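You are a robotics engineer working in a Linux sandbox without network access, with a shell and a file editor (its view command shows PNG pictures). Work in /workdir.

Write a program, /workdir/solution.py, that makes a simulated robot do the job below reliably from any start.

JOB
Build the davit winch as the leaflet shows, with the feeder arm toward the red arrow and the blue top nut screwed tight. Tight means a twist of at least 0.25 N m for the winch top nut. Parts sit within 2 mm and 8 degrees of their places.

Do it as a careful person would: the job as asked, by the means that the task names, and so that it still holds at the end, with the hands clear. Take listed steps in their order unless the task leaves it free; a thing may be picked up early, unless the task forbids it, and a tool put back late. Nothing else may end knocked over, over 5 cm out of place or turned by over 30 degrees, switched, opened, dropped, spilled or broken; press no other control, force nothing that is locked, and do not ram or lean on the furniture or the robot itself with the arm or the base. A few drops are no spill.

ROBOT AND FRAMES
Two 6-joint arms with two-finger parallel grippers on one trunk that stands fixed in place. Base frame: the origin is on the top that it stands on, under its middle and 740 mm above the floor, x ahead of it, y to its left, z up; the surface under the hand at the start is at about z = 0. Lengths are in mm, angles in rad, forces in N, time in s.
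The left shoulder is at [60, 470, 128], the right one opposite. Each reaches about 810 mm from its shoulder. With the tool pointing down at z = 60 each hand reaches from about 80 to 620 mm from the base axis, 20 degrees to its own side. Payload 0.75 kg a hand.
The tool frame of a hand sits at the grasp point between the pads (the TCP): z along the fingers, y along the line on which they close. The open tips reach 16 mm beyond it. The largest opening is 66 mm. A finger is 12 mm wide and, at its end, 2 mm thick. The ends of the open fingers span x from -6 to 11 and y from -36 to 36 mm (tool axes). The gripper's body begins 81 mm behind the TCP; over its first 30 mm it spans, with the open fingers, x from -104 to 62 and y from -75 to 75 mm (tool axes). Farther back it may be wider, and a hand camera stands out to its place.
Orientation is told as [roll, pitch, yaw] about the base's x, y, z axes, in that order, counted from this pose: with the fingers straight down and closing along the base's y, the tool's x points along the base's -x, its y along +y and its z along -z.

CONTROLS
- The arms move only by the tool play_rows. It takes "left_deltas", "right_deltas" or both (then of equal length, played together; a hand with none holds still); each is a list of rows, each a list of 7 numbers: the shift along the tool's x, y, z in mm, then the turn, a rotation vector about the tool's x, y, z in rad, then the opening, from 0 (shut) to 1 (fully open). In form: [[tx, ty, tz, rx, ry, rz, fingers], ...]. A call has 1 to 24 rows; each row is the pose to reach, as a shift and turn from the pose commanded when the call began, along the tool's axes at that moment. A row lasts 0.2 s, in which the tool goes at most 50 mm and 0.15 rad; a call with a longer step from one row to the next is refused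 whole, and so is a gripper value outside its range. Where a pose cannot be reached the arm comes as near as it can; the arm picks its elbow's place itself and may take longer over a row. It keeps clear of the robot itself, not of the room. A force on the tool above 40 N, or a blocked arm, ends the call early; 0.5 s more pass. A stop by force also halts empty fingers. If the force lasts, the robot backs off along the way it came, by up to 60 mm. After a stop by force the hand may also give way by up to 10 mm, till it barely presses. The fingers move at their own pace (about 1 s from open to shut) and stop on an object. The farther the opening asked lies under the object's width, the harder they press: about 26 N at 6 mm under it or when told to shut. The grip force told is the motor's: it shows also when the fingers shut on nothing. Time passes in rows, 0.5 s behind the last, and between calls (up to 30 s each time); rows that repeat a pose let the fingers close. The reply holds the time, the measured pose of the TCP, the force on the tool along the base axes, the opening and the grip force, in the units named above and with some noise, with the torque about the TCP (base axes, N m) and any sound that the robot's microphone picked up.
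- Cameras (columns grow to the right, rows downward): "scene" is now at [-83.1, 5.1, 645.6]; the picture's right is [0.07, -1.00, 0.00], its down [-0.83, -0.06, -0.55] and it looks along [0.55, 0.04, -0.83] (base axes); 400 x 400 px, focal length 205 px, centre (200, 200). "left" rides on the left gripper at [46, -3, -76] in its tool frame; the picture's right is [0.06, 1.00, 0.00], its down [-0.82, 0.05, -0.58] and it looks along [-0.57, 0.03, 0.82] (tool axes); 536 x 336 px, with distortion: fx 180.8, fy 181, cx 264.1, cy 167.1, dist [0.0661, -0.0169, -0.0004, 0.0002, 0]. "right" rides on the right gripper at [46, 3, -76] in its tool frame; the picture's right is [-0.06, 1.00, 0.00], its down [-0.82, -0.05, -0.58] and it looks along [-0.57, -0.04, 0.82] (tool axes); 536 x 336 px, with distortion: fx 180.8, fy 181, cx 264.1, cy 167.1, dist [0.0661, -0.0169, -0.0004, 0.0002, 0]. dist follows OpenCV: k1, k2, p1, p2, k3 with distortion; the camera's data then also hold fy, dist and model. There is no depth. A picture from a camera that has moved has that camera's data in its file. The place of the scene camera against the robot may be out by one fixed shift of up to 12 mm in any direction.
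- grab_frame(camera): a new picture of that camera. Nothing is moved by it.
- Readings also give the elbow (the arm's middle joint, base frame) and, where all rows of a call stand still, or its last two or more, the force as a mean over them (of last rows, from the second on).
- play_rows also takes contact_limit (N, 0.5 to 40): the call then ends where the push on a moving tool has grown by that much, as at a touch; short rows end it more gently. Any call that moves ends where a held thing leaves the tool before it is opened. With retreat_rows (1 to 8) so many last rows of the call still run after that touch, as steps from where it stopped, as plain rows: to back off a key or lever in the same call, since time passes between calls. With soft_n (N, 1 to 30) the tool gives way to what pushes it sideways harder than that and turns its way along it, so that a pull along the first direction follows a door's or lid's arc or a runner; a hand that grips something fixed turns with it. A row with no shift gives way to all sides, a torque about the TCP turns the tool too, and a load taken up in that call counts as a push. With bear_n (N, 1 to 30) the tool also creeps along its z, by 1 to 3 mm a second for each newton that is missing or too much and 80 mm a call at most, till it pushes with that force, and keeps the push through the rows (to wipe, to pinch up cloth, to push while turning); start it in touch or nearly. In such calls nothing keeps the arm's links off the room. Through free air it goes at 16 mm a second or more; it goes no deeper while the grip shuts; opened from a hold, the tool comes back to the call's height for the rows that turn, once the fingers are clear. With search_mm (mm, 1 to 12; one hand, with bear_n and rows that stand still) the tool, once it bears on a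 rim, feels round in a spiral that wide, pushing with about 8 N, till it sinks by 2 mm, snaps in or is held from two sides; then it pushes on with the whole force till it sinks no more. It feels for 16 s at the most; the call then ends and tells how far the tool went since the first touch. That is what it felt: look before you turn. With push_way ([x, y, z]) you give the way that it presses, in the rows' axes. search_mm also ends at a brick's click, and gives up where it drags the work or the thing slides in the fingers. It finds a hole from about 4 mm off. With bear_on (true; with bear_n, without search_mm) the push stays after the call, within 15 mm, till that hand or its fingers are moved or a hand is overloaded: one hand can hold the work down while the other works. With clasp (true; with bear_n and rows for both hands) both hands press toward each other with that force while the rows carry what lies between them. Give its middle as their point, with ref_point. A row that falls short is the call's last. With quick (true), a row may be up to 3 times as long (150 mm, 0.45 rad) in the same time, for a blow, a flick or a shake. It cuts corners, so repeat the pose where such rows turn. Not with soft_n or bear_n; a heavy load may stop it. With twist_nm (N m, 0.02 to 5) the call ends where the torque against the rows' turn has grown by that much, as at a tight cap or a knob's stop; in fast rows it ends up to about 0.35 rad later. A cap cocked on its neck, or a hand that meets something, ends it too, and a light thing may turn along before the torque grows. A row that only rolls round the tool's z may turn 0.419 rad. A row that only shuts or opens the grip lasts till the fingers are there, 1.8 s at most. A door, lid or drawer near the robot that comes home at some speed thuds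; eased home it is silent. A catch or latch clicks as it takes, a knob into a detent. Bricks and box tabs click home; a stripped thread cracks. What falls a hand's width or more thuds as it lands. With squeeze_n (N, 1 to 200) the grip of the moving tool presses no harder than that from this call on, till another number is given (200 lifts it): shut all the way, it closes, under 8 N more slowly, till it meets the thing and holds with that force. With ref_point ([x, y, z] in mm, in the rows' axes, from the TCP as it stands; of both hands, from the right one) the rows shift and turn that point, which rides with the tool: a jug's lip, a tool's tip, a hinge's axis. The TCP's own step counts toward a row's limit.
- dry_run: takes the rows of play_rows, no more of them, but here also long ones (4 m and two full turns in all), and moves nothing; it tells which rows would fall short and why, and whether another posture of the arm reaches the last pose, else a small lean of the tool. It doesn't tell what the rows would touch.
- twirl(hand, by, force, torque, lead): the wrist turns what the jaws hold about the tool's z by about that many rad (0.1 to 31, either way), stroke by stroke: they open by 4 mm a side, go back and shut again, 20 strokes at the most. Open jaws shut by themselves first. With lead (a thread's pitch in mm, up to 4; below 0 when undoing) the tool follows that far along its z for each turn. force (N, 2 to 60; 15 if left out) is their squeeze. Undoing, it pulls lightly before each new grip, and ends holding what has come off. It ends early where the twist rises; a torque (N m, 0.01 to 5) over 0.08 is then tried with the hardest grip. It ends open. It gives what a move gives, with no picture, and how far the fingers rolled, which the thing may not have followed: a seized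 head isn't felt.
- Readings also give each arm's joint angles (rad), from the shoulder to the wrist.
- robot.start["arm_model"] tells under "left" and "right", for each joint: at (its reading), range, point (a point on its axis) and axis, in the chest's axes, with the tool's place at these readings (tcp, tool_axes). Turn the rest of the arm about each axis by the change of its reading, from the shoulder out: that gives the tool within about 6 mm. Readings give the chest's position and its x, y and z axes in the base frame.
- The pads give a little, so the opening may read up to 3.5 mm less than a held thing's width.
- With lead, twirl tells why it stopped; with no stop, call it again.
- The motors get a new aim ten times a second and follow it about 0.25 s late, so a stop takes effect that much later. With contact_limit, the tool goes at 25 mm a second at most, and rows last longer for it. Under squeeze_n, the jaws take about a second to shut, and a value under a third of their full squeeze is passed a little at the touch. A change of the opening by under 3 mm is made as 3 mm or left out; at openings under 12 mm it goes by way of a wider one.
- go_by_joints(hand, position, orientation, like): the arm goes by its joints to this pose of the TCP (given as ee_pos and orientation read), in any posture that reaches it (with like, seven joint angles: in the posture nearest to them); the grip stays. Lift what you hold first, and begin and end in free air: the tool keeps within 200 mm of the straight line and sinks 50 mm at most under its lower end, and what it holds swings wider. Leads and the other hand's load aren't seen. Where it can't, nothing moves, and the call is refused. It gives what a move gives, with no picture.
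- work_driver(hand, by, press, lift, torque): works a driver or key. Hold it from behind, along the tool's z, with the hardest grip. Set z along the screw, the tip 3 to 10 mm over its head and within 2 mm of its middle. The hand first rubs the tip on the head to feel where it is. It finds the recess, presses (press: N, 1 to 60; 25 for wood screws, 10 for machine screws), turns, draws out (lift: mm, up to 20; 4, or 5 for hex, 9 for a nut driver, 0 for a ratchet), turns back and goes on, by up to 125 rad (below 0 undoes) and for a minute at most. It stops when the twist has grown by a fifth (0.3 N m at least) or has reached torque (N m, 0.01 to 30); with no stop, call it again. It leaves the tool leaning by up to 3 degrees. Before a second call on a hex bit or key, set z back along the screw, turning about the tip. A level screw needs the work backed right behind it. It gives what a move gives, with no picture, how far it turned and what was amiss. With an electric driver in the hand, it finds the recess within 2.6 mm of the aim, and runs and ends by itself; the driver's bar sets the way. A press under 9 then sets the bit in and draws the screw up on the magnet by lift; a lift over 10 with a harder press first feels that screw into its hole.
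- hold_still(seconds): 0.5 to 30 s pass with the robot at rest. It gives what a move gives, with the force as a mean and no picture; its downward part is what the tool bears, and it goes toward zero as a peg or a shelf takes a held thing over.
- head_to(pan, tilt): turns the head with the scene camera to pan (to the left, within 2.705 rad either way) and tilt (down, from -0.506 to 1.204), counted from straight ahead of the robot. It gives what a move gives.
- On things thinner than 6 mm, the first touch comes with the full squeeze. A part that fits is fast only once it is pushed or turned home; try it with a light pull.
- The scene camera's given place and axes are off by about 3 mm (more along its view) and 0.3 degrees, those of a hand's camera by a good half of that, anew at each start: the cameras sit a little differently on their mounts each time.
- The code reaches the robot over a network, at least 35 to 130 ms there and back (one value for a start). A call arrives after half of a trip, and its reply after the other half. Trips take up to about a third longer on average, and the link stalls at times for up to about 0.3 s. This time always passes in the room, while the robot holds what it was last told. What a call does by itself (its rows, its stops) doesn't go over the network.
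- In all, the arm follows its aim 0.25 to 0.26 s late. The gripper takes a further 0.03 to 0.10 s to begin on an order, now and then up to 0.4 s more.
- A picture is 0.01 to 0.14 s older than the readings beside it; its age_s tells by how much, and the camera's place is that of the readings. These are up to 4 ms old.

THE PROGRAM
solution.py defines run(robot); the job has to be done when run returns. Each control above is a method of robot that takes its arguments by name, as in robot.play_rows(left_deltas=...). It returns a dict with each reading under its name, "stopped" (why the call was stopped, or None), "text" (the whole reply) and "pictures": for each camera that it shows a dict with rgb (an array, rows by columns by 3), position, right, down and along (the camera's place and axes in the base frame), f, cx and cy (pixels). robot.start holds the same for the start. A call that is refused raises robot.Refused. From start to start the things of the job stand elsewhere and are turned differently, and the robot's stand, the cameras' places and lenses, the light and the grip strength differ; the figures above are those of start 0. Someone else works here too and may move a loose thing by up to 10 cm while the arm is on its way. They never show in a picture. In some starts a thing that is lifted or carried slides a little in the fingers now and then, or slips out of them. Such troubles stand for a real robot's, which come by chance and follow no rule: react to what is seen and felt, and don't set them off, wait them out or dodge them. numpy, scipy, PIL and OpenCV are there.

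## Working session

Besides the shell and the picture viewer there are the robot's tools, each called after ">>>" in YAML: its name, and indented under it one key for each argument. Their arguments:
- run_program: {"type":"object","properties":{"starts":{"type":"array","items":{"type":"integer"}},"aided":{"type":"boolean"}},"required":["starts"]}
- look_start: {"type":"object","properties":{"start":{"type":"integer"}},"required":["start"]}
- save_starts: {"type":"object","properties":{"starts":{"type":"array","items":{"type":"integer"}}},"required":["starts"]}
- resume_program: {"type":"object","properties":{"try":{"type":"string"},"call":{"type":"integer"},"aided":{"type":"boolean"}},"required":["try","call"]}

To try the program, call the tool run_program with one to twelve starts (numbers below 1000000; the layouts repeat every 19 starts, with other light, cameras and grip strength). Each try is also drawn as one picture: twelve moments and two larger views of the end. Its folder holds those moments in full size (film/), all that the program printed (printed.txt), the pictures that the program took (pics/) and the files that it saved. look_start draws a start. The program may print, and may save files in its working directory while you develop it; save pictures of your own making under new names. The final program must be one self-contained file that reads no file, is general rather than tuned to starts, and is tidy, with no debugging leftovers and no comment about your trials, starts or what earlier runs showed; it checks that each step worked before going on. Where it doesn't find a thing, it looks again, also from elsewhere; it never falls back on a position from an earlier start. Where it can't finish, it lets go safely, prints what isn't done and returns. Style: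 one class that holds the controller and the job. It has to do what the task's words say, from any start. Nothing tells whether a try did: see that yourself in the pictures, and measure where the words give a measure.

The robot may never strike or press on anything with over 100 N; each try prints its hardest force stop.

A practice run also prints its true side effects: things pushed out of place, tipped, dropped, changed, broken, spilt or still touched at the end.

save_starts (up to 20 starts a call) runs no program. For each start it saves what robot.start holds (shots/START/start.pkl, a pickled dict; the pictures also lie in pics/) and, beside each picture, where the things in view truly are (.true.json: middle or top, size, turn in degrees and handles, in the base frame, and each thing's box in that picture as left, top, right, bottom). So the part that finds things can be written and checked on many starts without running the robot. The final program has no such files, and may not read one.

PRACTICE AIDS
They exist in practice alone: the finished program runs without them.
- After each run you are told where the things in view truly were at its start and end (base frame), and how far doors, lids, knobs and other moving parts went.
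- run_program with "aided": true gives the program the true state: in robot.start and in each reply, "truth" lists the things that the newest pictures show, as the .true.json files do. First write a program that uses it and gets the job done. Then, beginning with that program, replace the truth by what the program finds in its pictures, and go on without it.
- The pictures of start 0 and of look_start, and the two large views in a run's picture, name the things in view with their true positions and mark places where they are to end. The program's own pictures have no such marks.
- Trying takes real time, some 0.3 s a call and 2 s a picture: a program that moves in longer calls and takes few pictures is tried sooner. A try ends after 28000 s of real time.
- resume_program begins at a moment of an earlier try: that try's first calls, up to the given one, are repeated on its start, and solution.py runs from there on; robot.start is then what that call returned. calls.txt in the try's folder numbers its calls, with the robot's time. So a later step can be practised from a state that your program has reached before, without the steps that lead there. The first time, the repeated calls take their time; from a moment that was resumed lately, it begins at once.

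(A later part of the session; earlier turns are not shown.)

```bash
cd /workdir; cat src/b_vision.py src/d_find.py
```

```text
from a_geometry import *  #DEV


# ---------------------------------------------------------------- cameras

def camera_pose(picture):
    U, _, V = np.linalg.svd(np.c_[picture['right'], picture['down'], picture['along']])
    return pose(U @ V, picture['position'])


def make_view(picture):
    rgb = np.asarray(picture['rgb'], np.uint8)
    return Record(rgb=rgb, soft=cv2.GaussianBlur(rgb.astype(np.float32), (0, 0), 0.6),
                  focal=np.array([picture['f'], picture.get('fy', picture['f'])], float),
                  centre=np.array([picture['cx'], picture['cy']], float),
                  dist=np.array(picture.get('dist', np.zeros(5)), float),
                  camera=camera_pose(picture), blind=np.zeros(rgb.shape[:2], np.uint8))


def project(view, points):
    """Pixels of points that are given in the camera's frame."""
    depth = np.maximum(points[..., 2], 1e-3)
    x, y = points[..., 0] / depth, points[..., 1] / depth
    k1, k2, p1, p2, k3 = view.dist
    r2 = np.minimum(x * x + y * y, 3.2)
    k = 1 + r2 * (k1 + r2 * (k2 + r2 * k3))
    near = r2 < 3.2
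    u = x * k + near * (2 * p1 * x * y + p2 * (r2 + 2 * x * x))
    v = y * k + near * (p1 * (r2 + 2 * y * y) + 2 * p2 * x * y)
    return np.stack([u, v], -1) * view.focal + view.centre


def pixels_of(view, points):
    return project(view, apply(inverse(view.camera), points))


def on_plane(view, pixels, z):
    """Where the rays of these pixels meet the level z."""
    K = np.array([[view.focal[0], 0, view.centre[0]], [0, view.focal[1], view.centre[1]], [0, 0, 1]])
    flat = cv2.undistortPoints(np.array(pixels, float).reshape(-1, 1, 2), K, view.dist).reshape(-1, 2)
    rays = np.c_[flat, np.ones(len(flat))] @ view.camera[:3, :3].T
    eye = view.camera[:3, 3]
    return eye + rays * ((z - eye[2]) / np.minimum(rays[:, 2], -1e-3))[:, None]


def in_sight(view, uv, margin=3):
    h, w = view.blind.shape
    ok = (uv[..., 0] > margin) & (uv[..., 0] < w - 1 - margin) & (uv[..., 1] > margin) & (uv[..., 1] < h - 1 - margin)
    at = np.round(uv[ok]).astype(int)
    ok[ok] = view.blind[at[:, 1], at[:, 0]] == 0
    return ok


def sample(image, uv):
    uv = np.clip(uv, -1000, 2000).astype(np.float32)
    grid = uv if uv.ndim == 3 else uv[:, None]
    values = cv2.remap(image, grid, None, cv2.INTER_LINEAR, borderMode=cv2.BORDER_REPLICATE)
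    return values if uv.ndim == 3 else values[:, 0]


def blot(view, points, grow):
    """Marks the convex hull of these points (camera's frame) as hidden."""
    hull = cv2.convexHull(np.clip(np.round(project(view, points)), -3000, 3000).astype(np.int32))
    cv2.fillConvexPoly(view.blind, hull, 1)
    cv2.polylines(view.blind, [hull], True, 1, grow)


def tints(rgb):
    """How green, how warm and how red each pixel is, whatever its brightness."""
    r, g, b = rgb[..., 0], rgb[..., 1], rgb[..., 2]
    level = (r + g + b) / 3 + 8
    return np.stack([(g - (r + b) / 2) / level, (r - b) / level, (r - g) / level], -1)


# ---------------------------------------------------------------- outlines
# An outline is an array of rows: a point on an edge and the edge's direction there.

def rim(radius, z, centre=(0, 0), count=None):
    count = count or int(np.clip(radius * 2.2, 16, 56))
    a = (np.arange(count) + 0.5) * 2 * math.pi / count
    return np.c_[centre[0] + radius * np.cos(a), centre[1] + radius * np.sin(a), np.full(count, z),
                 -np.sin(a), np.cos(a), 0 * a]


def segment(a, b, count, skip=0.12):
    a, b = np.array(a, float), np.array(b, float)
    along = np.linspace(skip, 1 - skip, count)[:, None] if count > 1 else np.array([[0.5]])
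    return np.c_[a + (b - a) * along, np.tile((b - a) / norm(b - a), (count, 1))]


def loop(corners, z, spacing, skip=0.12):
    corners = np.c_[np.array(corners, float), np.full(len(corners), z)]
    return np.vstack([segment(a, b, max(1, round(norm(b - a) / spacing)), skip)
                      for a, b in zip(corners, np.roll(corners, -1, 0))])


def flanks(radius, low, high, eye, centre=(0, 0), count=8):
    """The two lines where an upright cylinder turns away from the eye."""
    away = eye[:2] - centre
    middle, half = math.atan2(away[1], away[0]), math.acos(min(1.0, radius / max(norm(away), 1e-6)))
    feet = [np.r_[centre, 0] + radius * heading(middle + side * half) for side in (1, -1)]
    return np.vstack([segment(foot + low * UP, foot + high * UP, count) for foot in feet])


def facing(edges, eye, sign=1):
    """Those points of a counter-clockwise edge whose outer wall faces the eye (or faces away)."""
    outward = np.c_[edges[:, 4], -edges[:, 3]]
    return edges[sign * ((eye[:2] - edges[:, :2]) * outward).sum(1) > 0]


def behind(points, eye, cylinders, pad=0.0):
    """Which points are hidden by upright cylinders, each given as (x, y, radius, bottom, top)."""
    way = eye - points
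    rise = np.where(abs(way[:, 2]) < 1e-6, 1e-6, way[:, 2])
    hidden = np.zeros(len(points), bool)
    for x, y, radius, low, high in cylinders:
        a, b = (low + 0.3 - points[:, 2]) / rise, (high - 0.3 - points[:, 2]) / rise
        enter, leave = np.maximum(np.minimum(a, b), 0), np.minimum(np.maximum(a, b), 1)
        off = points[:, :2] - (x, y)
        t = np.clip(-(off * way[:, :2]).sum(1) / ((way[:, :2] ** 2).sum(1) + 1e-9), enter, np.maximum(enter, leave))
        own = (norm(off) < radius + 0.5) & (points[:, 2] > low - 0.5) & (points[:, 2] < high + 0.5)
        hidden |= (leave > enter) & (norm(off + t[:, None] * way[:, :2]) < np.where(own, radius - 0.2, radius + pad))
    return hidden


def nearest_edges(view, uv, normals, reach):
    """For each pixel: the offset to the likeliest edge along its normal, and that edge's contrast."""
    steps = np.arange(-reach - 1, reach + 1.01, 0.5)
    colours = sample(view.soft, uv[:, None] + steps[None, :, None] * normals[:, None])
    slope = norm(colours[:, 2:] - colours[:, :-2])
    steps = steps[1:-1]
    inner = slope[:, 1:-1]
    merit = inner * ((inner >= slope[:, :-2]) & (inner >= slope[:, 2:])) * np.exp(-(steps[1:-1] / reach) ** 2)
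    rows, best = np.arange(len(uv)), merit.argmax(1) + 1
    a, b, c = slope[rows, best - 1], slope[rows, best], slope[rows, best + 1]
    offsets = steps[best] + 0.5 * np.clip(0.5 * (a - c) / np.minimum(a - 2 * b + c, -1e-6), -0.5, 0.5)
    level = colours[rows, best + 1].mean(1) + 25
    return offsets, np.where(merit.max(1) > 0, b / level, 0)


def fit_outline(view, outline, seen_at, spread, reaches, first=None, frame=None):
    """Fits a pose in the camera's frame so that the outline lies on the picture's edges.

    outline(eye) gives the edges that show from the eye's place. seen_at is the expected pose, and spread
    its covariance for small motions of frame (the thing's own frame unless another is given).
    """
    frame = seen_at if frame is None else frame
    within = inverse(frame) @ seen_at
    motion = np.zeros(6) if first is None else to_vector(inverse(frame) @ first @ inverse(within))
    prior = np.linalg.inv(spread)
    result = Record(pose=seen_at, spread=spread, support=0.0, count=0)
    for reach in reaches:
        M = frame @ from_vector(motion) @ within
        edges = outline(inverse(M)[:3, 3])
        points = apply(M, edges[:, :3])
        uv = project(view, points)
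        ok = (points[:, 2] > 15) & in_sight(view, uv)
        if ok.sum() < 6:
            return result
        edges, points, uv = edges[ok], points[ok], uv[ok]
        along = project(view, points + 0.2 * edges[:, 3:6] @ M[:3, :3].T) - uv
        normals = np.c_[-along[:, 1], along[:, 0]] / (norm(along)[:, None] + 1e-9)
        offsets, contrast = nearest_edges(view, uv, normals, reach)
        pull = np.stack([((project(view, points + 0.05 * axis) - uv) * normals).sum(1) / 0.05
                         for axis in frame[:3, :3].T], 1)
        J = np.c_[pull, np.cross(apply(inverse(frame), points) - motion[:3], pull)]
        trust = np.clip((contrast - 0.04) / 0.16, 0, 1) / 0.6 ** 2
        step = np.zeros(6)
        for scale in max(0.45, reach / 5) * np.array([2.5, 1.6, 1, 1]):
            weight = trust / (1 + ((offsets - J @ step) / scale) ** 2) ** 2
            information = J.T @ (weight[:, None] * J) + prior
            step = np.linalg.solve(information, J.T @ (weight * offsets) - prior @ motion)
        motion = motion + step
        agrees = (abs(offsets - J @ step) < 0.8) & (contrast > 0.07)
        result = Record(pose=frame @ from_vector(motion) @ within, spread=np.linalg.inv(information),
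                        support=float(agrees.mean()), count=int(agrees.sum()))
    return result


def spread_of(shift, turn):
    return np.diag(np.r_[np.broadcast_to(shift, 3), np.broadcast_to(turn, 3)] ** 2)
from c_shapes import *  #DEV


# ---------------------------------------------------------------- coarse search in a picture

def from_above(view, centre, z, half, step):
    """The picture redrawn as a map of the level z (rows along y, columns along x), and where it shows anything."""
    ticks = np.arange(-round(half / step), round(half / step) + 1) * step
    places = np.stack([*np.meshgrid(centre[0] + ticks, centre[1] + ticks), np.full((len(ticks),) * 2, z)], -1)
    points = apply(inverse(view.camera), places)
    uv = project(view, points)
    return Record(rgb=sample(view.soft, uv), places=places, step=step, shown=(points[..., 2] > 15) & in_sight(view, uv))


def greenness(rgb):
    return np.clip((rgb[..., 1] - rgb[..., 0]) / (rgb[..., 1] + 6) / 0.12 - 0.4, 0, 1) * (rgb[..., 1] > 0.92 * rgb[..., 2])


def slide(image, kernel):
    return cv2.filter2D(image.astype(np.float32), -1, kernel.astype(np.float32), borderType=cv2.BORDER_CONSTANT)


def spot_pedestal(view, centre, half, yaws):
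    """The pose at which grey plate, bronze disc, red arrow and the mat around them match best, and the match."""
    chart = from_above(view, centre, PLATE_TOP + 4, half + 130, 3.0)
    _, warm, red = np.moveaxis(tints(chart.rgb), -1, 0)
    green = greenness(chart.rgb)
    arrow = np.clip((red - 0.55) / 0.3, 0, 1)
    bronze = np.clip((warm - 0.25) / 0.25, 0, 1) * (1 - arrow)
    grey = np.clip(1.5 - (abs(warm) + abs(red)) / 0.3, 0, 1) * (1 - green) * (chart.rgb.mean(-1) > 45)
    ticks = np.arange(-44, 45) * chart.step
    cells = np.stack(np.meshgrid(ticks, ticks), -1)
    best = (-1.0, None)
    for yaw in yaws:
        x, y = np.moveaxis(cells @ rot(2, yaw)[:2, :2], -1, 0)
        beyond, radius = np.maximum(abs(x) - 90, abs(y) - 85), np.hypot(x, y)
        regions = [(bronze, radius < 56, 0.25), (grey, (radius > 66) & (beyond < -2), 0.35),
                   (green, (beyond > 3) & (beyond < 18), 0.3), (arrow, np.hypot(x - 72, y) < 9, 0.1)]
        match = sum(weight * slide(look * chart.shown, region)
                    / np.maximum(slide(chart.shown, region), 0.6 * region.sum()) for look, region, weight in regions)
        at = np.unravel_index(match.argmax(), match.shape)
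        if match[at] > best[0]:
            best = (float(match[at]), upright([*chart.places[at][:2], 0], yaw))
    return best[1], best[0]


def spot_mat(view, pedestal):
    """The mat's pose and half sides, from the green that lies around the pedestal."""
    chart = from_above(view, pedestal[:2, 3], MAT, 600, 4.0)
    green = ((greenness(chart.rgb) > 0.6) & chart.shown).astype(np.uint8)
    green = cv2.morphologyEx(green, cv2.MORPH_OPEN, np.ones((3, 3), np.uint8))
    around = norm(chart.places[..., :2] - pedestal[:2, 3]) < 115
    pieces = cv2.connectedComponents(cv2.dilate(green | around, np.ones((5, 5), np.uint8)))[1]
    mat = (pieces == pieces[around][0]) & (green > 0)
    centre, sides, angle = cv2.minAreaRect(chart.places[mat][:, :2].astype(np.float32))
    return Record(place=upright([*centre, MAT], math.radians(angle)), half=np.array(sides) / 2)


def spot_leaflet(view, mat):
    """The pose at which the standing leaflet's printed face matches best, and the match."""
    _, warm, red = np.moveaxis(tints(view.soft), -1, 0)
    grey = view.soft.mean(-1)
    level = cv2.blur(grey, (7, 7))
    paper = np.clip((0.36 - warm) / 0.1, 0, 1) * np.clip((red + 0.12) / 0.08, 0, 1) * np.clip(level / 25 - 2, 0, 1)
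    printed = paper * np.clip(cv2.blur(abs(grey - level), (7, 7)) / (level + 10) / 0.06, 0, 1)
    looks = np.dstack([printed, paper]).astype(np.float32)
    long, high = np.linspace(-0.95, 0.95, 9), np.linspace(0.05, 0.95, 5)
    inside = block(long, high, (0,))
    outside = np.vstack([block(long, (-0.07, 1.07), (0,)), block((-1.08, 1.08), high, (0,))])
    along, up, _ = np.vstack([inside, outside]).T
    face = np.c_[along * LEAFLET.length / 2, LEAFLET.foot + up * (LEAFLET.ridge - LEAFLET.foot), up * LEAFLET.height]

    def best_of(centre, half, step, yaws):
        ticks = np.arange(-half, half + 1, step)
        places = block(centre[0] + ticks, centre[1] + ticks, (0,))
        matches = []
        for yaw in yaws:
            seen = sample(looks, pixels_of(view, places[:, None] + face @ rot(2, yaw).T))
            fronts = (mat.place[:3, 3] - places) @ heading(yaw - math.pi / 2) > -LEAFLET.foot
            matches.append((seen[:, :len(inside), 0].mean(1) - 0.6 * seen[:, len(inside):, 1].mean(1)) * fronts)
        i, j = np.unravel_index(np.argmax(matches), np.shape(matches))
        return upright(places[j], yaws[i]), float(matches[i][j])

    place, _ = best_of(mat.place[:2, 3], 440, 20, yaw_of(mat.place) + np.radians(
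        [side + off for side in (0, 90, 180, 270) for off in (-8, 0, 8)]))
    place, match = best_of(place[:2, 3], 60, 4, yaw_of(place) + np.radians(np.arange(-8, 8.1, 1)))
    corners = [(side * LEAFLET.length / 2, y, z) for y, z, sides in (
        (LEAFLET.foot, 2, (-1, 1)), (LEAFLET.ridge, LEAFLET.height, (1, -1))) for side in sides]
    edges = np.vstack([segment(a, b, 25, 0.05) for a, b in zip(corners, corners[1:] + corners[:1])])
    fit = fit_outline(view, lambda eye: edges, inverse(view.camera) @ place, spread_of((15, 15, 3), (0.005, 0.005, 0.04)),
                      (5, 4, 3, 2))
    place = view.camera @ fit.pose
    return upright([*place[:2, 3], 0], yaw_of(place)), match


def colour_code(rgb):
    """Brightness, red over green and blue over green, as logarithms."""
    r, g, b = np.moveaxis(np.log(rgb + 8), -1, 0)
    return np.stack([(r + g + b) / 3, r - g, b - g], -1)


def spot_part(view, form, centre, half, level, most=3):
    """Poses at which the face of such a part matches the picture best, each with its match."""
    step = 0.8 if form.radius < 18 else 1.25
    z, inner, outer = form.face
    edges = part_outline(form, np.array([0.0, 0.0, 1e4]), form.holder)
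    edges = edges[(abs(edges[:, 2] - z) < 0.3) & (edges[:, 5] == 0)]
    size = int(norm(edges[:, :2]).max() / step) + 2
    chart = from_above(view, centre, level + z, half + size * step, step)
    around = from_above(view, centre, MAT, half + 90, 4.0)
    mat = around.shown & (greenness(around.rgb) > 0.9)
    if mat.sum() < 30:
        return []
    code = colour_code(chart.rgb)
    slope = cv2.Sobel(code, -1, 1, 0, scale=0.25 / step) + 1j * cv2.Sobel(code, -1, 0, 1, scale=0.25 / step)
    field = (slope ** 2 * (1, 3, 3)).sum(-1) * chart.shown
    field = cv2.GaussianBlur(np.dstack([field.real, field.imag]) / (abs(field) + 0.012)[..., None], (0, 0), 0.7)
    radius = np.hypot(*np.mgrid[-size:size + 1, -size:size + 1]) * step
    face = (radius >= inner) & (radius <= outer)
    share = slide(chart.shown, face) / face.sum()
    ground = np.median(colour_code(around.rgb[mat]), 0)
    colour = slide((code - ground) * chart.shown[..., None], face) / (face.sum() * np.maximum(share, 0.05))[..., None]
    misfit = norm((colour - np.clip(colour, *form.colour)) * (2, 4, 4))
    best, turn = np.full(share.shape, -1.0), np.zeros(share.shape)
    count = max(1, round(form.period / 0.2)) if form.period in (0, TURN) else 5
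    for yaw in np.arange(count) * form.period / count:
        R = rot(2, yaw)[:2, :2]
        at, way = np.round(edges[:, :2] @ R.T / step).astype(int) + size, edges[:, 3:5] @ R.T
        kernel = np.zeros(face.shape, complex)
        np.add.at(kernel, (at[:, 1], at[:, 0]), -(way[:, 0] + 1j * way[:, 1]) ** 2 / len(edges))
        match = slide(field[..., 0], kernel.real) + slide(field[..., 1], kernel.imag)
        turn[match > best], best = yaw, np.maximum(best, match)
    best = np.where((share > 0.6) & (norm(chart.places[..., :2] - centre[:2]) < half), best - misfit, -1)
    found = []
    while len(found) < most and best.max() > 0.15:
        at = np.unravel_index(best.argmax(), best.shape)
        found.append(Record(place=upright([*chart.places[at][:2], level], turn[at]), match=best[at], colour=colour[at]))
        best[norm(chart.places - chart.places[at]) < outer + 5] = -1
    return found


# ---------------------------------------------------------------- how far the arms are from their readings
# The errors are: six joint offsets, the give of five joints under weight, a shift of the arm's foot, six joint
# offsets that are forgotten as the arm moves on, and the shift and turn of the loose part that is being watched.

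ERROR_SPREAD = np.r_[0.02, 0.012, 0.012, 0.035, 0.035, 0.045, np.full(5, 0.006), 14.0, 14.0, 2.0,
                     0.0012, 0.0012, 0.0012, 0.002, 0.002, 0.002, np.zeros(3)]
FOOT, PASSING, WATCHED = slice(11, 14), slice(14, 20), slice(20, 23)


def joint_errors(arm, q):
    """Matrix that turns the errors into joint angles at this posture."""
    tool, points, axes = forward(arm, q)
    places = [(points[1] + points[2]) / 2, (points[2] + points[3]) / 2, (points[3] + tool[:3, 3]) / 2]
    weights = [(0.8, 2), (0.7, 4), (1.0, 6)]
    loads = np.zeros(6)
    for place, (mass, joints) in zip(places, weights):
        loads[:joints] -= mass * (np.cross(place - points, UP) * axes).sum(1)[:joints]
    give = np.diag(loads / [1, 600, 400, 100, 100, 100])[:, 1:]
    return np.hstack([np.eye(6), give, np.zeros((6, 3)), np.eye(6), np.zeros((6, 3))])


def true_pose(arm, q, read):
    """Where the tool truly is, and how it moves (shift, turn; base axes) with each of the errors."""
    E = joint_errors(arm, q)
    tool, points, axes = forward(arm, q + E @ arm.errors)
    G = jacobian(tool, points, axes) @ E
    G[:3, FOOT] = np.eye(3)
    return shifted(tool @ inverse(forward(arm, q)[0]) @ read, arm.errors[FOOT]), G


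def readings_for(arm, tool):
    """The joint readings at which the tool truly has this pose; None if out of reach."""
    q = joints_for(arm, shifted(tool, -arm.errors[FOOT]))
    if q is None:
        return None
    guess = q - arm.errors[:6]
    return q - joint_errors(arm, guess) @ arm.errors


def depth_doubt(form, seen_at):
    """A small part's distance is hard to tell from its size: the spread along the ray, in the part's frame."""
    ray = inverse(seen_at)[:3, 3] - form.height / 2 * UP
    along = np.r_[ray * (0.003 + 0.0011 * norm(ray) / max(form.radius, form.height / 3)), 0, 0, 0]
    return np.outer(along, along)


def observe(arm, view, outline, place, reaches, least, first=None, form=None):
    """Fits the pedestal or a part that is expected at place, and refines the errors from it. None if it doesn't fit."""
    tool, G = true_pose(arm, view.joints, view.read)
    camera = tool @ arm.mount
    expected = inverse(camera) @ place
    G = -adjoint(inverse(place) @ pose(p=tool[:3, 3])) @ G
    jitter = adjoint(inverse(place) @ camera)
    noise = jitter @ spread_of(0.1, 0.0007) @ jitter.T
    if form:
        G[[0, 1, 5], WATCHED] = np.eye(3)
        noise += depth_doubt(form, expected) + spread_of((0.1, 0.1, 0.15), (0.006, 0.006, 0.01))
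    total = G @ arm.doubt @ G.T + noise
    fit = fit_outline(view, outline, expected, total, reaches, None if first is None else inverse(camera) @ first)
    if fit.support < least[0] or fit.count < least[1]:
        return None
    surprise = np.linalg.solve(total, to_vector(inverse(expected) @ fit.pose))
    gain = np.linalg.solve(total, G @ arm.doubt).T
    fit.errors = arm.errors + arm.doubt @ G.T @ surprise
    fit.doubt = arm.doubt - gain @ (total - 3 * fit.spread @ np.linalg.solve(total + 2 * fit.spread, total)) @ gain.T
    fit.doubt = (fit.doubt + fit.doubt.T) / 2
    x, y, yaw = fit.errors[WATCHED]
    fit.place, fit.errors[WATCHED] = place @ upright((x, y, 0), yaw), 0
    fit.oddness = math.sqrt(max(0.0, surprise @ total @ surprise))
    return fit


def watch_anew(arm, form, doubt):
    """Starts to watch a part whose place is known to about doubt."""
    arm.doubt[WATCHED] = arm.doubt[:, WATCHED] = 0
    arm.doubt[WATCHED, WATCHED] = np.diag([doubt, doubt, 0.15 if form.period else 1e-4]) ** 2


def forget(arm, travel):
    """The passing errors fade with the angle that the joints have travelled."""
    keep = np.ones(len(ERROR_SPREAD))
    keep[PASSING] = np.exp(-abs(travel) / 0.15 - norm(travel) / 0.6 - 0.02)
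    arm.errors = arm.errors * keep
    arm.doubt = arm.doubt * np.outer(keep, keep) + np.diag((1 - keep ** 2) * ERROR_SPREAD ** 2)
```

```bash
cd /workdir; cat src/e_plan.py src/g_look.py
```

```text
from d_find import *  #DEV


# ---------------------------------------------------------------- room for the arms

MAST = (0, 10, 50, 0, 700)
TILTS = np.radians([0, 10, 20, 28, 36, 44])
HAND_BODY = np.vstack([block((-27, 0, 27), np.linspace(-75, 75, 11), (-77,)),
                       block((-27, 27), np.linspace(-75, 75, 11), (-100,)),
                       block((-104, -88, -72, -57), (-22, 0, 22), (-85, -130)),
                       block((-42, 45, 62), (-20, 0, 20), (-81, -110)), block((-35, 35), (-40, 0, 40), (-135, -170))])


def hand_points(gap):
    """Points on the surface of the gripper, in the tool's frame."""
    z = np.array([15.5, 8, 0, -10, -20, -30, -42, -55, -66])
    far, near = np.interp(-z, (-15.5, 55), (-3, -27)), np.interp(-z, (-15.5, 55), (8.5, 30))
    thick = np.interp(-z, (-15.5, 10, 40, 55), (2.5, 8.5, 23, 32))
    finger = np.vstack([np.c_[x, gap / 2 + y, z] for x in (far, (far + near) / 2, near) for y in (0 * z, thick)])
    return np.vstack([finger, finger * (1, -1, 1), HAND_BODY])


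def part_points(form):
    return np.vstack([rim(radius, z, (x, 0), 12)[:, :3] for x, radius, low, high in form.bulk for z in (low, high)])


def cylinders_of(bulk, place):
    """Rows of (x, y, radius, bottom, top) for a thing at this place."""
    return [(*apply(place, (x, 0, 0))[:2], radius, place[2, 3] + low, place[2, 3] + high) for x, radius, low, high in bulk]


def holder_of(part):
    return cylinders_of([(0, *tier) for tier in part.holder], part.place)


def bulk_of(part):
    return cylinders_of(part.form.bulk, part.place) + holder_of(part)


def beyond(*gaps):
    gaps = np.stack(np.broadcast_arrays(*gaps), -1)
    return norm(np.maximum(gaps, 0)) + np.minimum(gaps.max(-1), 0)


def from_leaflet(leaflet, points):
    along, across, z = apply(inverse(leaflet), points).T
    off = np.c_[across - LEAFLET.ridge, z - LEAFLET.height]
    slopes = np.where(off[:, :1] < 0, LEAFLET.foot, -LEAFLET.foot) - LEAFLET.ridge
    slopes = np.c_[slopes, np.full(len(z), -LEAFLET.height)]
    off -= np.clip((off * slopes).sum(1) / (slopes ** 2).sum(1), 0, 1)[:, None] * slopes
    return beyond(abs(along) - LEAFLET.length / 2, norm(off) * np.where(off[:, 1] > 0, 1, -1))


def clearance(room, points, floor=True):
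    """How near these points come to anything in the room."""
    low, high = points.min(0), points.max(0)
    things = room.cylinders
    reach = things[:, 2:3] + 40
    things = things[((things[:, :2] > low[:2] - reach) & (things[:, :2] < high[:2] + reach)).all(1)
                    & (things[:, 4] > low[2] - 40)]
    x, y, z = apply(inverse(room.pedestal), points).T
    least = min(40.0, beyond(abs(x) - 90, abs(y) - 85, z - PLATE_TOP).min(), low[2] - room.floor if floor else 40.0,
                from_leaflet(room.leaflet, points).min() - 8)
    if len(things):
        radial = np.hypot(points[:, :1] - things[:, 0], points[:, 1:2] - things[:, 1]) - things[:, 2]
        least = min(least, beyond(radial, points[:, 2:] - things[:, 4]).min())
    return least


def link_clearance(room, arm, q):
    """How far the surfaces of upper arm and forearm stay from the leaflet and the mast."""
    shoulder, elbow, wrist = forward(arm, q)[1][1:4] + arm.errors[FOOT]
    corner = shoulder + arm.upper * math.cos(arm.bend) * (math.sin(q[1]) * heading(q[0]) + math.cos(q[1]) * UP)
    share = np.linspace(0.05, 1, 24)[:, None]
    points = np.vstack([a + share * (b - a) for a, b in ((shoulder, corner), (elbow, wrist))])
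    return min(from_leaflet(room.leaflet, points).min(), (norm(points[:, :2] - MAST[:2]) - MAST[2]).min()) - 38


def strain(room, arm, tool):
    """How awkward this pose is for the arm; infinite if it is out of range or the links have no room."""
    q = joints_for(arm, shifted(tool, -arm.errors[FOOT]))
    if q is None or not 0.3 < q[4] < 2.1 or abs(q[3]) > 1.9 or q[2] < 0.25:
        return math.inf
    if (q < arm.limits[:, 0] + 0.12).any() or (q > arm.limits[:, 1] - 0.12).any():
        return math.inf
    spare = link_clearance(room, arm, q)
    if spare < 0:
        return math.inf
    return (3 * max(0.0, 1 - spare / 25) ** 2 + 8 * max(0.0, 0.8 - q[2]) ** 2 + 0.5 * q[3] ** 2 + 0.05 * q[5] ** 2
            + 8 * max(0.0, q[4] - 1.8) ** 2 + 8 * max(0.0, 0.7 - q[4]) ** 2)


def grasp_pose(form, place, hold, tilt):
    """The tool's pose with the pads across the part's axis and the lowest point of the fingers at their level."""
    R = tool_axes(yaw_of(place) + hold.yaw, tilt)
    tcp = apply(place, (hold.x, 0, 0)) - R @ PADS
    tcp[2] = place[2, 3] + form.level - min((R @ (x, 0, 15.5))[2] for x in (-2, 8.3))
    return pose(R, tcp)


def hold_costs(room, arms, form, place, rise, slack):
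    """The cost of each way to hold a part at this place and to move it up by rise: by arm, tilt and hold."""
    costs = np.full((len(arms), len(TILTS), len(form.holds)), math.inf)
    for k, hold in enumerate(form.holds):
        points = np.vstack([hand_points(hold.width), hand_points(min(66, hold.width + slack))[:-len(HAND_BODY)]])
        for a, t in np.ndindex(costs.shape[:2]):
            tool = grasp_pose(form, place, hold, TILTS[t])
            cost = strain(room, arms[a], tool)
            if cost < math.inf:
                cost = max(cost, strain(room, arms[a], shifted(tool, (rise + 25) * UP)))
            if cost < math.inf:
                free = clearance(room, np.vstack([apply(tool, points) + up * UP for up in (0, 12, 30)]), floor=False)
                if free > 1:
                    costs[a, t, k] = cost + 6 * max(0.0, 1 - free / 8) ** 2 + 2 * (TILTS[t] - 0.2) ** 2
    return costs


def best_leg(form, arms, from_costs, to_costs):
    """The cheapest way to take a part at one place and set it down at another; turn is what it may differ by."""
    yaws = np.array([hold.yaw for hold in form.holds])
    turns = yaws - yaws[:, None]
    alike = abs(wrap(turns, form.period)) < 1e-6 if form.period else True
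    costs = np.where(alike, from_costs[..., :, None] + to_costs[..., None, :], math.inf)
    a, t, i, j = np.unravel_index(costs.argmin(), costs.shape)
    return Record(cost=costs[a, t, i, j], arm=arms[a], tilt=TILTS[t], hold=form.holds[i], turn=turns[i, j])


def vantages(room, arm, target, distance):
    """Poses of the tool from which its camera has the target well in view, the best first."""
    found, points = [], hand_points(66)
    natural = math.atan2(*(target - arm.shoulder)[1::-1])
    for swing, slope, _ in np.radians(block((-60, -40, -20, 0, 20, 40, 60), (40, 50, 60, 70, 80), (0,))):
        R = tool_axes(natural + swing, math.radians(82) - slope)
        eye = target + distance * (math.sin(slope) * UP - math.cos(slope) * heading(natural + swing))
        tool = pose(R, eye - R @ arm.mount[:3, 3])
        cost = strain(room, arm, tool) + 6 * (slope - 1.2) ** 2
        if cost < 6 and clearance(room, apply(tool, points)) > 19:
            found.append(Record(cost=cost, tool=tool))
    return sorted(found, key=lambda vantage: vantage.cost)


def route(room, arm, start, goal, points):
    """Joint angles along a free way between two poses of the tool, rising at either end if need be; or None."""
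    def sweep(a, b):
        count = int(abs(b - a) @ (600, 600, 450, 150, 200, 80) / 25) + 1
        return a + np.arange(1, count + 1)[:, None] / count * (b - a)

    def free(qs, margin):
        return all(clearance(room, apply(shifted(forward(arm, q)[0], arm.errors[FOOT]), points)) > margin
                   and link_clearance(room, arm, q) > spare for q in qs)

    def column(end):
        steps = [joints_for(arm, shifted(end, -arm.errors[FOOT]))]
        margin = min(6.0, clearance(room, apply(end, points)) - 1.5)
        for rise in range(30, 301, 30):
            higher = joints_for(arm, shifted(end, rise * UP - arm.errors[FOOT]))
            if higher is None or not 0.2 < higher[4] < 2.15 or not free([higher], margin):
                break
            steps.append(higher)
        return steps

    ends = [joints_for(arm, shifted(end, -arm.errors[FOOT])) for end in (start, goal)]
    if ends[0] is None or ends[1] is None:
        return None
    spare = min(0.0, *[link_clearance(room, arm, q) - 2 for q in ends])
    ups, downs = column(start), column(goal)
    pairs = sorted(np.ndindex(len(ups), len(downs)), key=lambda p: (sum(p), abs(p[0] - p[1])))
    for margin in (18, 9):
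        roomy = [[free([q], margin) for q in steps] for steps in (ups, downs)]
        for i, j in pairs:
            across = sweep(ups[i], downs[j])
            if roomy[0][i] and roomy[1][j] and free(across[::3], margin) and free(across, margin):
                return np.array(ups[:i + 1] + list(across) + downs[:j][::-1])
    return None

    # ------------------------------------------------------------ looking

    def look(self, arm):
        """A picture from this hand, with the fingers blotted out."""
        view = make_view(self.robot.grab_frame(camera=arm.name)['pictures'][arm.name])
        arm.read = view.read = view.camera @ inverse(arm.given)
        view.joints = arm.q
        view.camera = self.tool(arm) @ arm.mount
        mask_fingers(view, arm.mount, arm.gap)
        return view

    def adopt(self, arm, view, fit):
        arm.errors, arm.doubt = fit.errors, fit.doubt
        view.camera = self.tool(arm) @ arm.mount

    def sight_pedestal(self, arm, view, first=None):
        """Refines the arm's errors from the pedestal. False if it doesn't show well enough."""
        back = inverse(self.pedestal)
        covers = [(*apply(back, (x, y, 0))[:2], *rest) for x, y, *rest in self.parts_bulk(arm.held)]
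        reaches = (6, 4, 3, 2, 2) if first is None else (12, 9, 6, 4, 3, 2, 2)
        fit = observe(arm, view, lambda eye: pedestal_outline(eye, covers), self.pedestal, reaches, (0.55, 30), first)
        if fit is None or fit.oddness > 8:
            return False
        self.adopt(arm, view, fit)
        return True

    def outline_of(self, part, place, holder=()):
        """The part's outline, less what other things hide of it at this place."""
        others = [row for row in self.room(part).cylinders[1:]
                  if not (holder and norm(row[:2] - place[:2, 3]) < 5)]

        def outline(eye):
            edges = part_outline(part.form, eye, holder)
            return edges[~behind(apply(place, edges[:, :3]), apply(place, eye), others, 0.8)]
        return outline

    def fit_part(self, arm, view, part, place, doubt=None):
        """Fits a part that stands upright about here; with doubt, whatever was seen of it before is set aside."""
        if doubt:
            watch_anew(arm, part.form, doubt)
        return observe(arm, view, self.outline_of(part, place, part.holder), place, (4, 3, 2, 1.5), (0.45, 10),
                       form=part.form)

    def settle(self, arm, view, part, fit):
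        self.adopt(arm, view, fit)
        yaw, period = yaw_of(part.place), part.form.period
        part.place = upright(fit.place[:3, 3], yaw + (period and wrap(yaw_of(fit.place) - yaw, period)))

    def spot_again(self, arm, view, part, half):
        """Finds the part within half of where it was last seen. False if it isn't there."""
        fits = []
        for hit in spot_part(view, part.form, part.place[:2, 3], half, part.place[2, 3], 2):
            fit = self.fit_part(arm, view, part, hit.place, 2.5)
            if fit and hit.match + fit.support > 0.95:
                fits.append(fit)
        if fits:
            self.settle(arm, view, part, max(fits, key=lambda fit: fit.support))
        return bool(fits)

    def follow_part(self, arm, part):
        """Looks at the part that the hand is nearing."""
        view = self.look(arm)
        self.sight_pedestal(arm, view)
        fit = self.fit_part(arm, view, part, part.place)
        if fit and fit.oddness < 5 and fit.support > 0.6:
            self.settle(arm, view, part, fit)
        elif not self.spot_again(arm, view, part, 8):
            raise Setback('the part is not where it was')

    def fit_grip(self, arm, view, shift, turn, reaches):
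        """Fits the held part between the fingers, where it can slide and tip but not move sideways."""
        form = arm.held.form
        carry = adjoint(inverse(arm.grip) @ pose(p=PADS))
        spread = carry @ spread_of((shift, 0.05 + shift / 6, shift), (turn / 6, turn, turn / 6)) @ carry.T
        spread += spread_of(0.01, (1e-4, 1e-4, 3 * turn if 0 < form.period < TURN else turn / 2))
        expected = inverse(arm.mount) @ arm.grip @ arm.illusion
        total = spread + depth_doubt(form, expected)
        fit = fit_outline(view, self.outline_of(arm.held, self.tool(arm) @ arm.grip), expected, total, reaches)
        fit.grip = arm.grip @ from_vector(spread @ np.linalg.solve(total, to_vector(inverse(expected) @ fit.pose)))
        return fit

    def watch(self, arm, fresh=False):
        """Looks how the held part sits in the fingers, and where the hand is against the pedestal."""
        view = self.look(arm)
        fit = self.fit_grip(arm, view, *((0.5, 0.01, (4, 3, 2, 1.5)) if fresh else (0.05, 0.001, (2, 1.5))))
        slid = self.fit_grip(arm, view, 3.0, 0.12, (8, 6, 4, 3, 2, 1.5))
        if slid.support > fit.support + 0.2:
            fit, fresh = slid, True
        if fit.support < 0.3:
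            raise Setback('the part is not in the hand')
        if fresh:
            arm.grip, arm.illusion = fit.grip, inverse(fit.grip) @ arm.mount @ fit.pose
        blot(view, apply(fit.pose, part_points(arm.held.form)), 5)
        return self.sight_pedestal(arm, view)

    # ------------------------------------------------------------ finding the things

    def view_scene(self, picture):
        """Finds pedestal, mat and leaflet, to about a centimetre; the pedestal's yaw up to quarter turns."""
        view = make_view(picture)
        place, match = spot_pedestal(view, (350, 0), 300, np.radians(np.arange(0, 90, 10)))
        if match < 0.5:
            return False
        edges = np.vstack([loop(PLATE, PLATE_TOP, 9, 0.06), rim(60, 34.7)])
        place = view.camera @ fit_outline(view, lambda eye: edges, inverse(view.camera) @ place,
                                          spread_of((8, 8, 3), (0.005, 0.005, 0.1)), (3, 2, 1.5)).pose
        self.pedestal = upright([*place[:2, 3], 0], yaw_of(place))
        self.mat = spot_mat(view, self.pedestal)
        self.leaflet, match = spot_leaflet(view, self.mat)
        return match > 0.4

    def find_bench(self):
        pan, tilt = self.reply['head pan, tilt']
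        seen = self.view_scene(self.reply['pictures']['scene'])
        for by in (0.0, 0.3, -0.3):
            if not seen:
                self.reply = self.robot.head_to(pan=pan + by, tilt=min(1.2, tilt + 0.1))
                seen = self.view_scene(self.robot.grab_frame(camera='scene')['pictures']['scene'])
        if not seen:
            raise Setback('the pedestal and the leaflet were not found')
        for arm in self.arms:
            self.park(arm)
        self.view_scene(self.robot.grab_frame(camera='scene')['pictures']['scene'])

    def calibrate(self, arm, quarters):
        """Learns the camera's place from the fingers, and the arm's errors from several views of the pedestal."""
        view = make_view(self.robot.start['pictures'][arm.name])
        fit = fit_outline(view, lambda eye: finger_outline(66), inverse(arm.given), spread_of((1.3, 1.3, 2), 0.002),
                          (12, 7, 4, 2, 2), frame=np.eye(4))
        if fit.support > 0.6:
            arm.mount = inverse(fit.pose)
        self.use(arm)
        options = vantages(self.room(), arm, self.pedestal[:3, 3] + 60 * UP, 250)
        visited, good = [], 0
        while options and good < 3 and len(visited) < 7:
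            option = min(options, key=lambda option: option.cost - 5 * min(
                [norm(to_vector(inverse(option.tool) @ tool)[3:]) for tool in visited] + [0.8]))
            options = [other for other in options if other is not option]
            visited.append(option.tool)
            self.travel(arm, option.tool)
            view = self.look(arm)
            if good:
                good += self.sight_pedestal(arm, view)
                continue
            yaws = yaw_of(self.pedestal) + np.radians([90 * k + off for k in range(quarters) for off in (-5, 0, 5)])
            place, match = spot_pedestal(view, self.pedestal[:2, 3], 45, yaws)
            if match > 0.6:
                turn = round(wrap(yaw_of(place) - yaw_of(self.pedestal)) / (TURN / 4)) * TURN / 4
                self.pedestal = self.pedestal @ pose(rot(2, turn))
                good += self.sight_pedestal(arm, view, place)
        if not good:
            raise Setback(f'the {arm.name} hand does not see the pedestal')

    def mat_cells(self, step, margin):
        xs, ys = [np.linspace(margin - half, half - margin, round(2 * (half - margin) / step) + 1) for half in self.mat.half]
        cells = apply(self.mat.place, block(xs, ys, (0,)))
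        x, y, _ = apply(inverse(self.pedestal), cells).T
        return cells[(abs(x) > 90) | (abs(y) > 85)]

    def covered(self, view, cells):
        """Which of these points show well in the view."""
        eye = view.camera[:3, 3]
        local = apply(inverse(view.camera), cells)
        near = (norm(local) < 320) & (eye[2] - cells[:, 2] > 0.6 * norm(local)) & (local[:, 2] > 0)
        for offset in block((-15, 15), (-15, 15), (0,)):
            near &= in_sight(view, pixels_of(view, cells + offset))
        return near & ~behind(cells, eye, self.room().cylinders[1:], 5)

    def spot_kinds(self, arm, view, kinds, cells):
        """What looks like parts of these kinds among the cells."""
        centre = (cells.min(0) + cells.max(0))[:2] / 2
        half, found = norm(cells[:, :2] - centre).max() + 25, []
        for kind in kinds:
            form = SHAPES[kind]
            for hit in spot_part(view, form, centre, half, form.rests, 4):
                part = Record(kind=kind, form=form, place=hit.place, holder=form.holder, shade=hit.colour[0])
                near = norm(cells[:, :2] - hit.place[:2, 3]).min() < 35
                fit = self.fit_part(arm, view, part, hit.place, 2.5) if near else None
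                if fit and hit.match + fit.support > 1.0:
                    part.place = upright([*fit.place[:2, 3], form.rests], yaw_of(fit.place))
                    part.score = hit.match + fit.support
                    found.append(part)
        return found

    def sift(self, candidates, wanted):
        """The best candidates that don't overlap; a small part is easily mistaken in a large one."""
        chosen = []
        for part in sorted(candidates, key=lambda part: -part.score - 0.012 * min(part.form.radius, 25)):
            room_for = sum(other.kind == part.kind for other in chosen) < wanted.count(part.kind)
            taken = np.array(self.parts_bulk() + [MAST] + [row for other in chosen for row in bulk_of(other)])
            if room_for and (norm(taken[:, :2] - part.place[:2, 3]) > taken[:, 2] + 0.7 * part.form.radius).all():
                chosen.append(part)
        return chosen

    def survey(self, wanted, around=None):
        """Looks over the mat, or first around a point, till parts of all these kinds are found."""
        cells = self.mat_cells(25, 20)
        worth = np.ones(len(cells)) if around is None else np.exp(-norm(cells - around) / 70)
        room, options, candidates, chosen = self.room(), [], [], []
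        for arm in self.arms:
            lens = self.look(arm)
            for target in self.mat_cells(110, 55):
                for option in vantages(room, arm, target, 235)[:6:5]:
                    lens.camera = option.tool @ arm.mount
                    options.append(Record(arm=arm, tool=option.tool, cost=option.cost, shows=self.covered(lens, cells)))
        while options and worth.any() and (len(chosen) < len(wanted) or min(part.score for part in chosen) < 1.15):
            best = max(options, key=lambda option: worth @ option.shows / (4 + option.cost + 4 * option.arm.parked))
            options = [option for option in options if option is not best]
            if not worth @ best.shows:
                break
            self.use(best.arm)
            self.travel(best.arm, best.tool)
            view = self.look(best.arm)
            self.sight_pedestal(best.arm, view)
            shows = self.covered(view, cells)
            worth[shows] = 0
            sure = [part.kind for part in chosen if part.score > 1.4]
            if shows.any():
                kinds = {kind for kind in wanted if sure.count(kind) < wanted.count(kind)}
                candidates += self.spot_kinds(best.arm, view, sorted(kinds), cells[shows])
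                chosen = self.sift(candidates, wanted)
        self.loose += chosen
```

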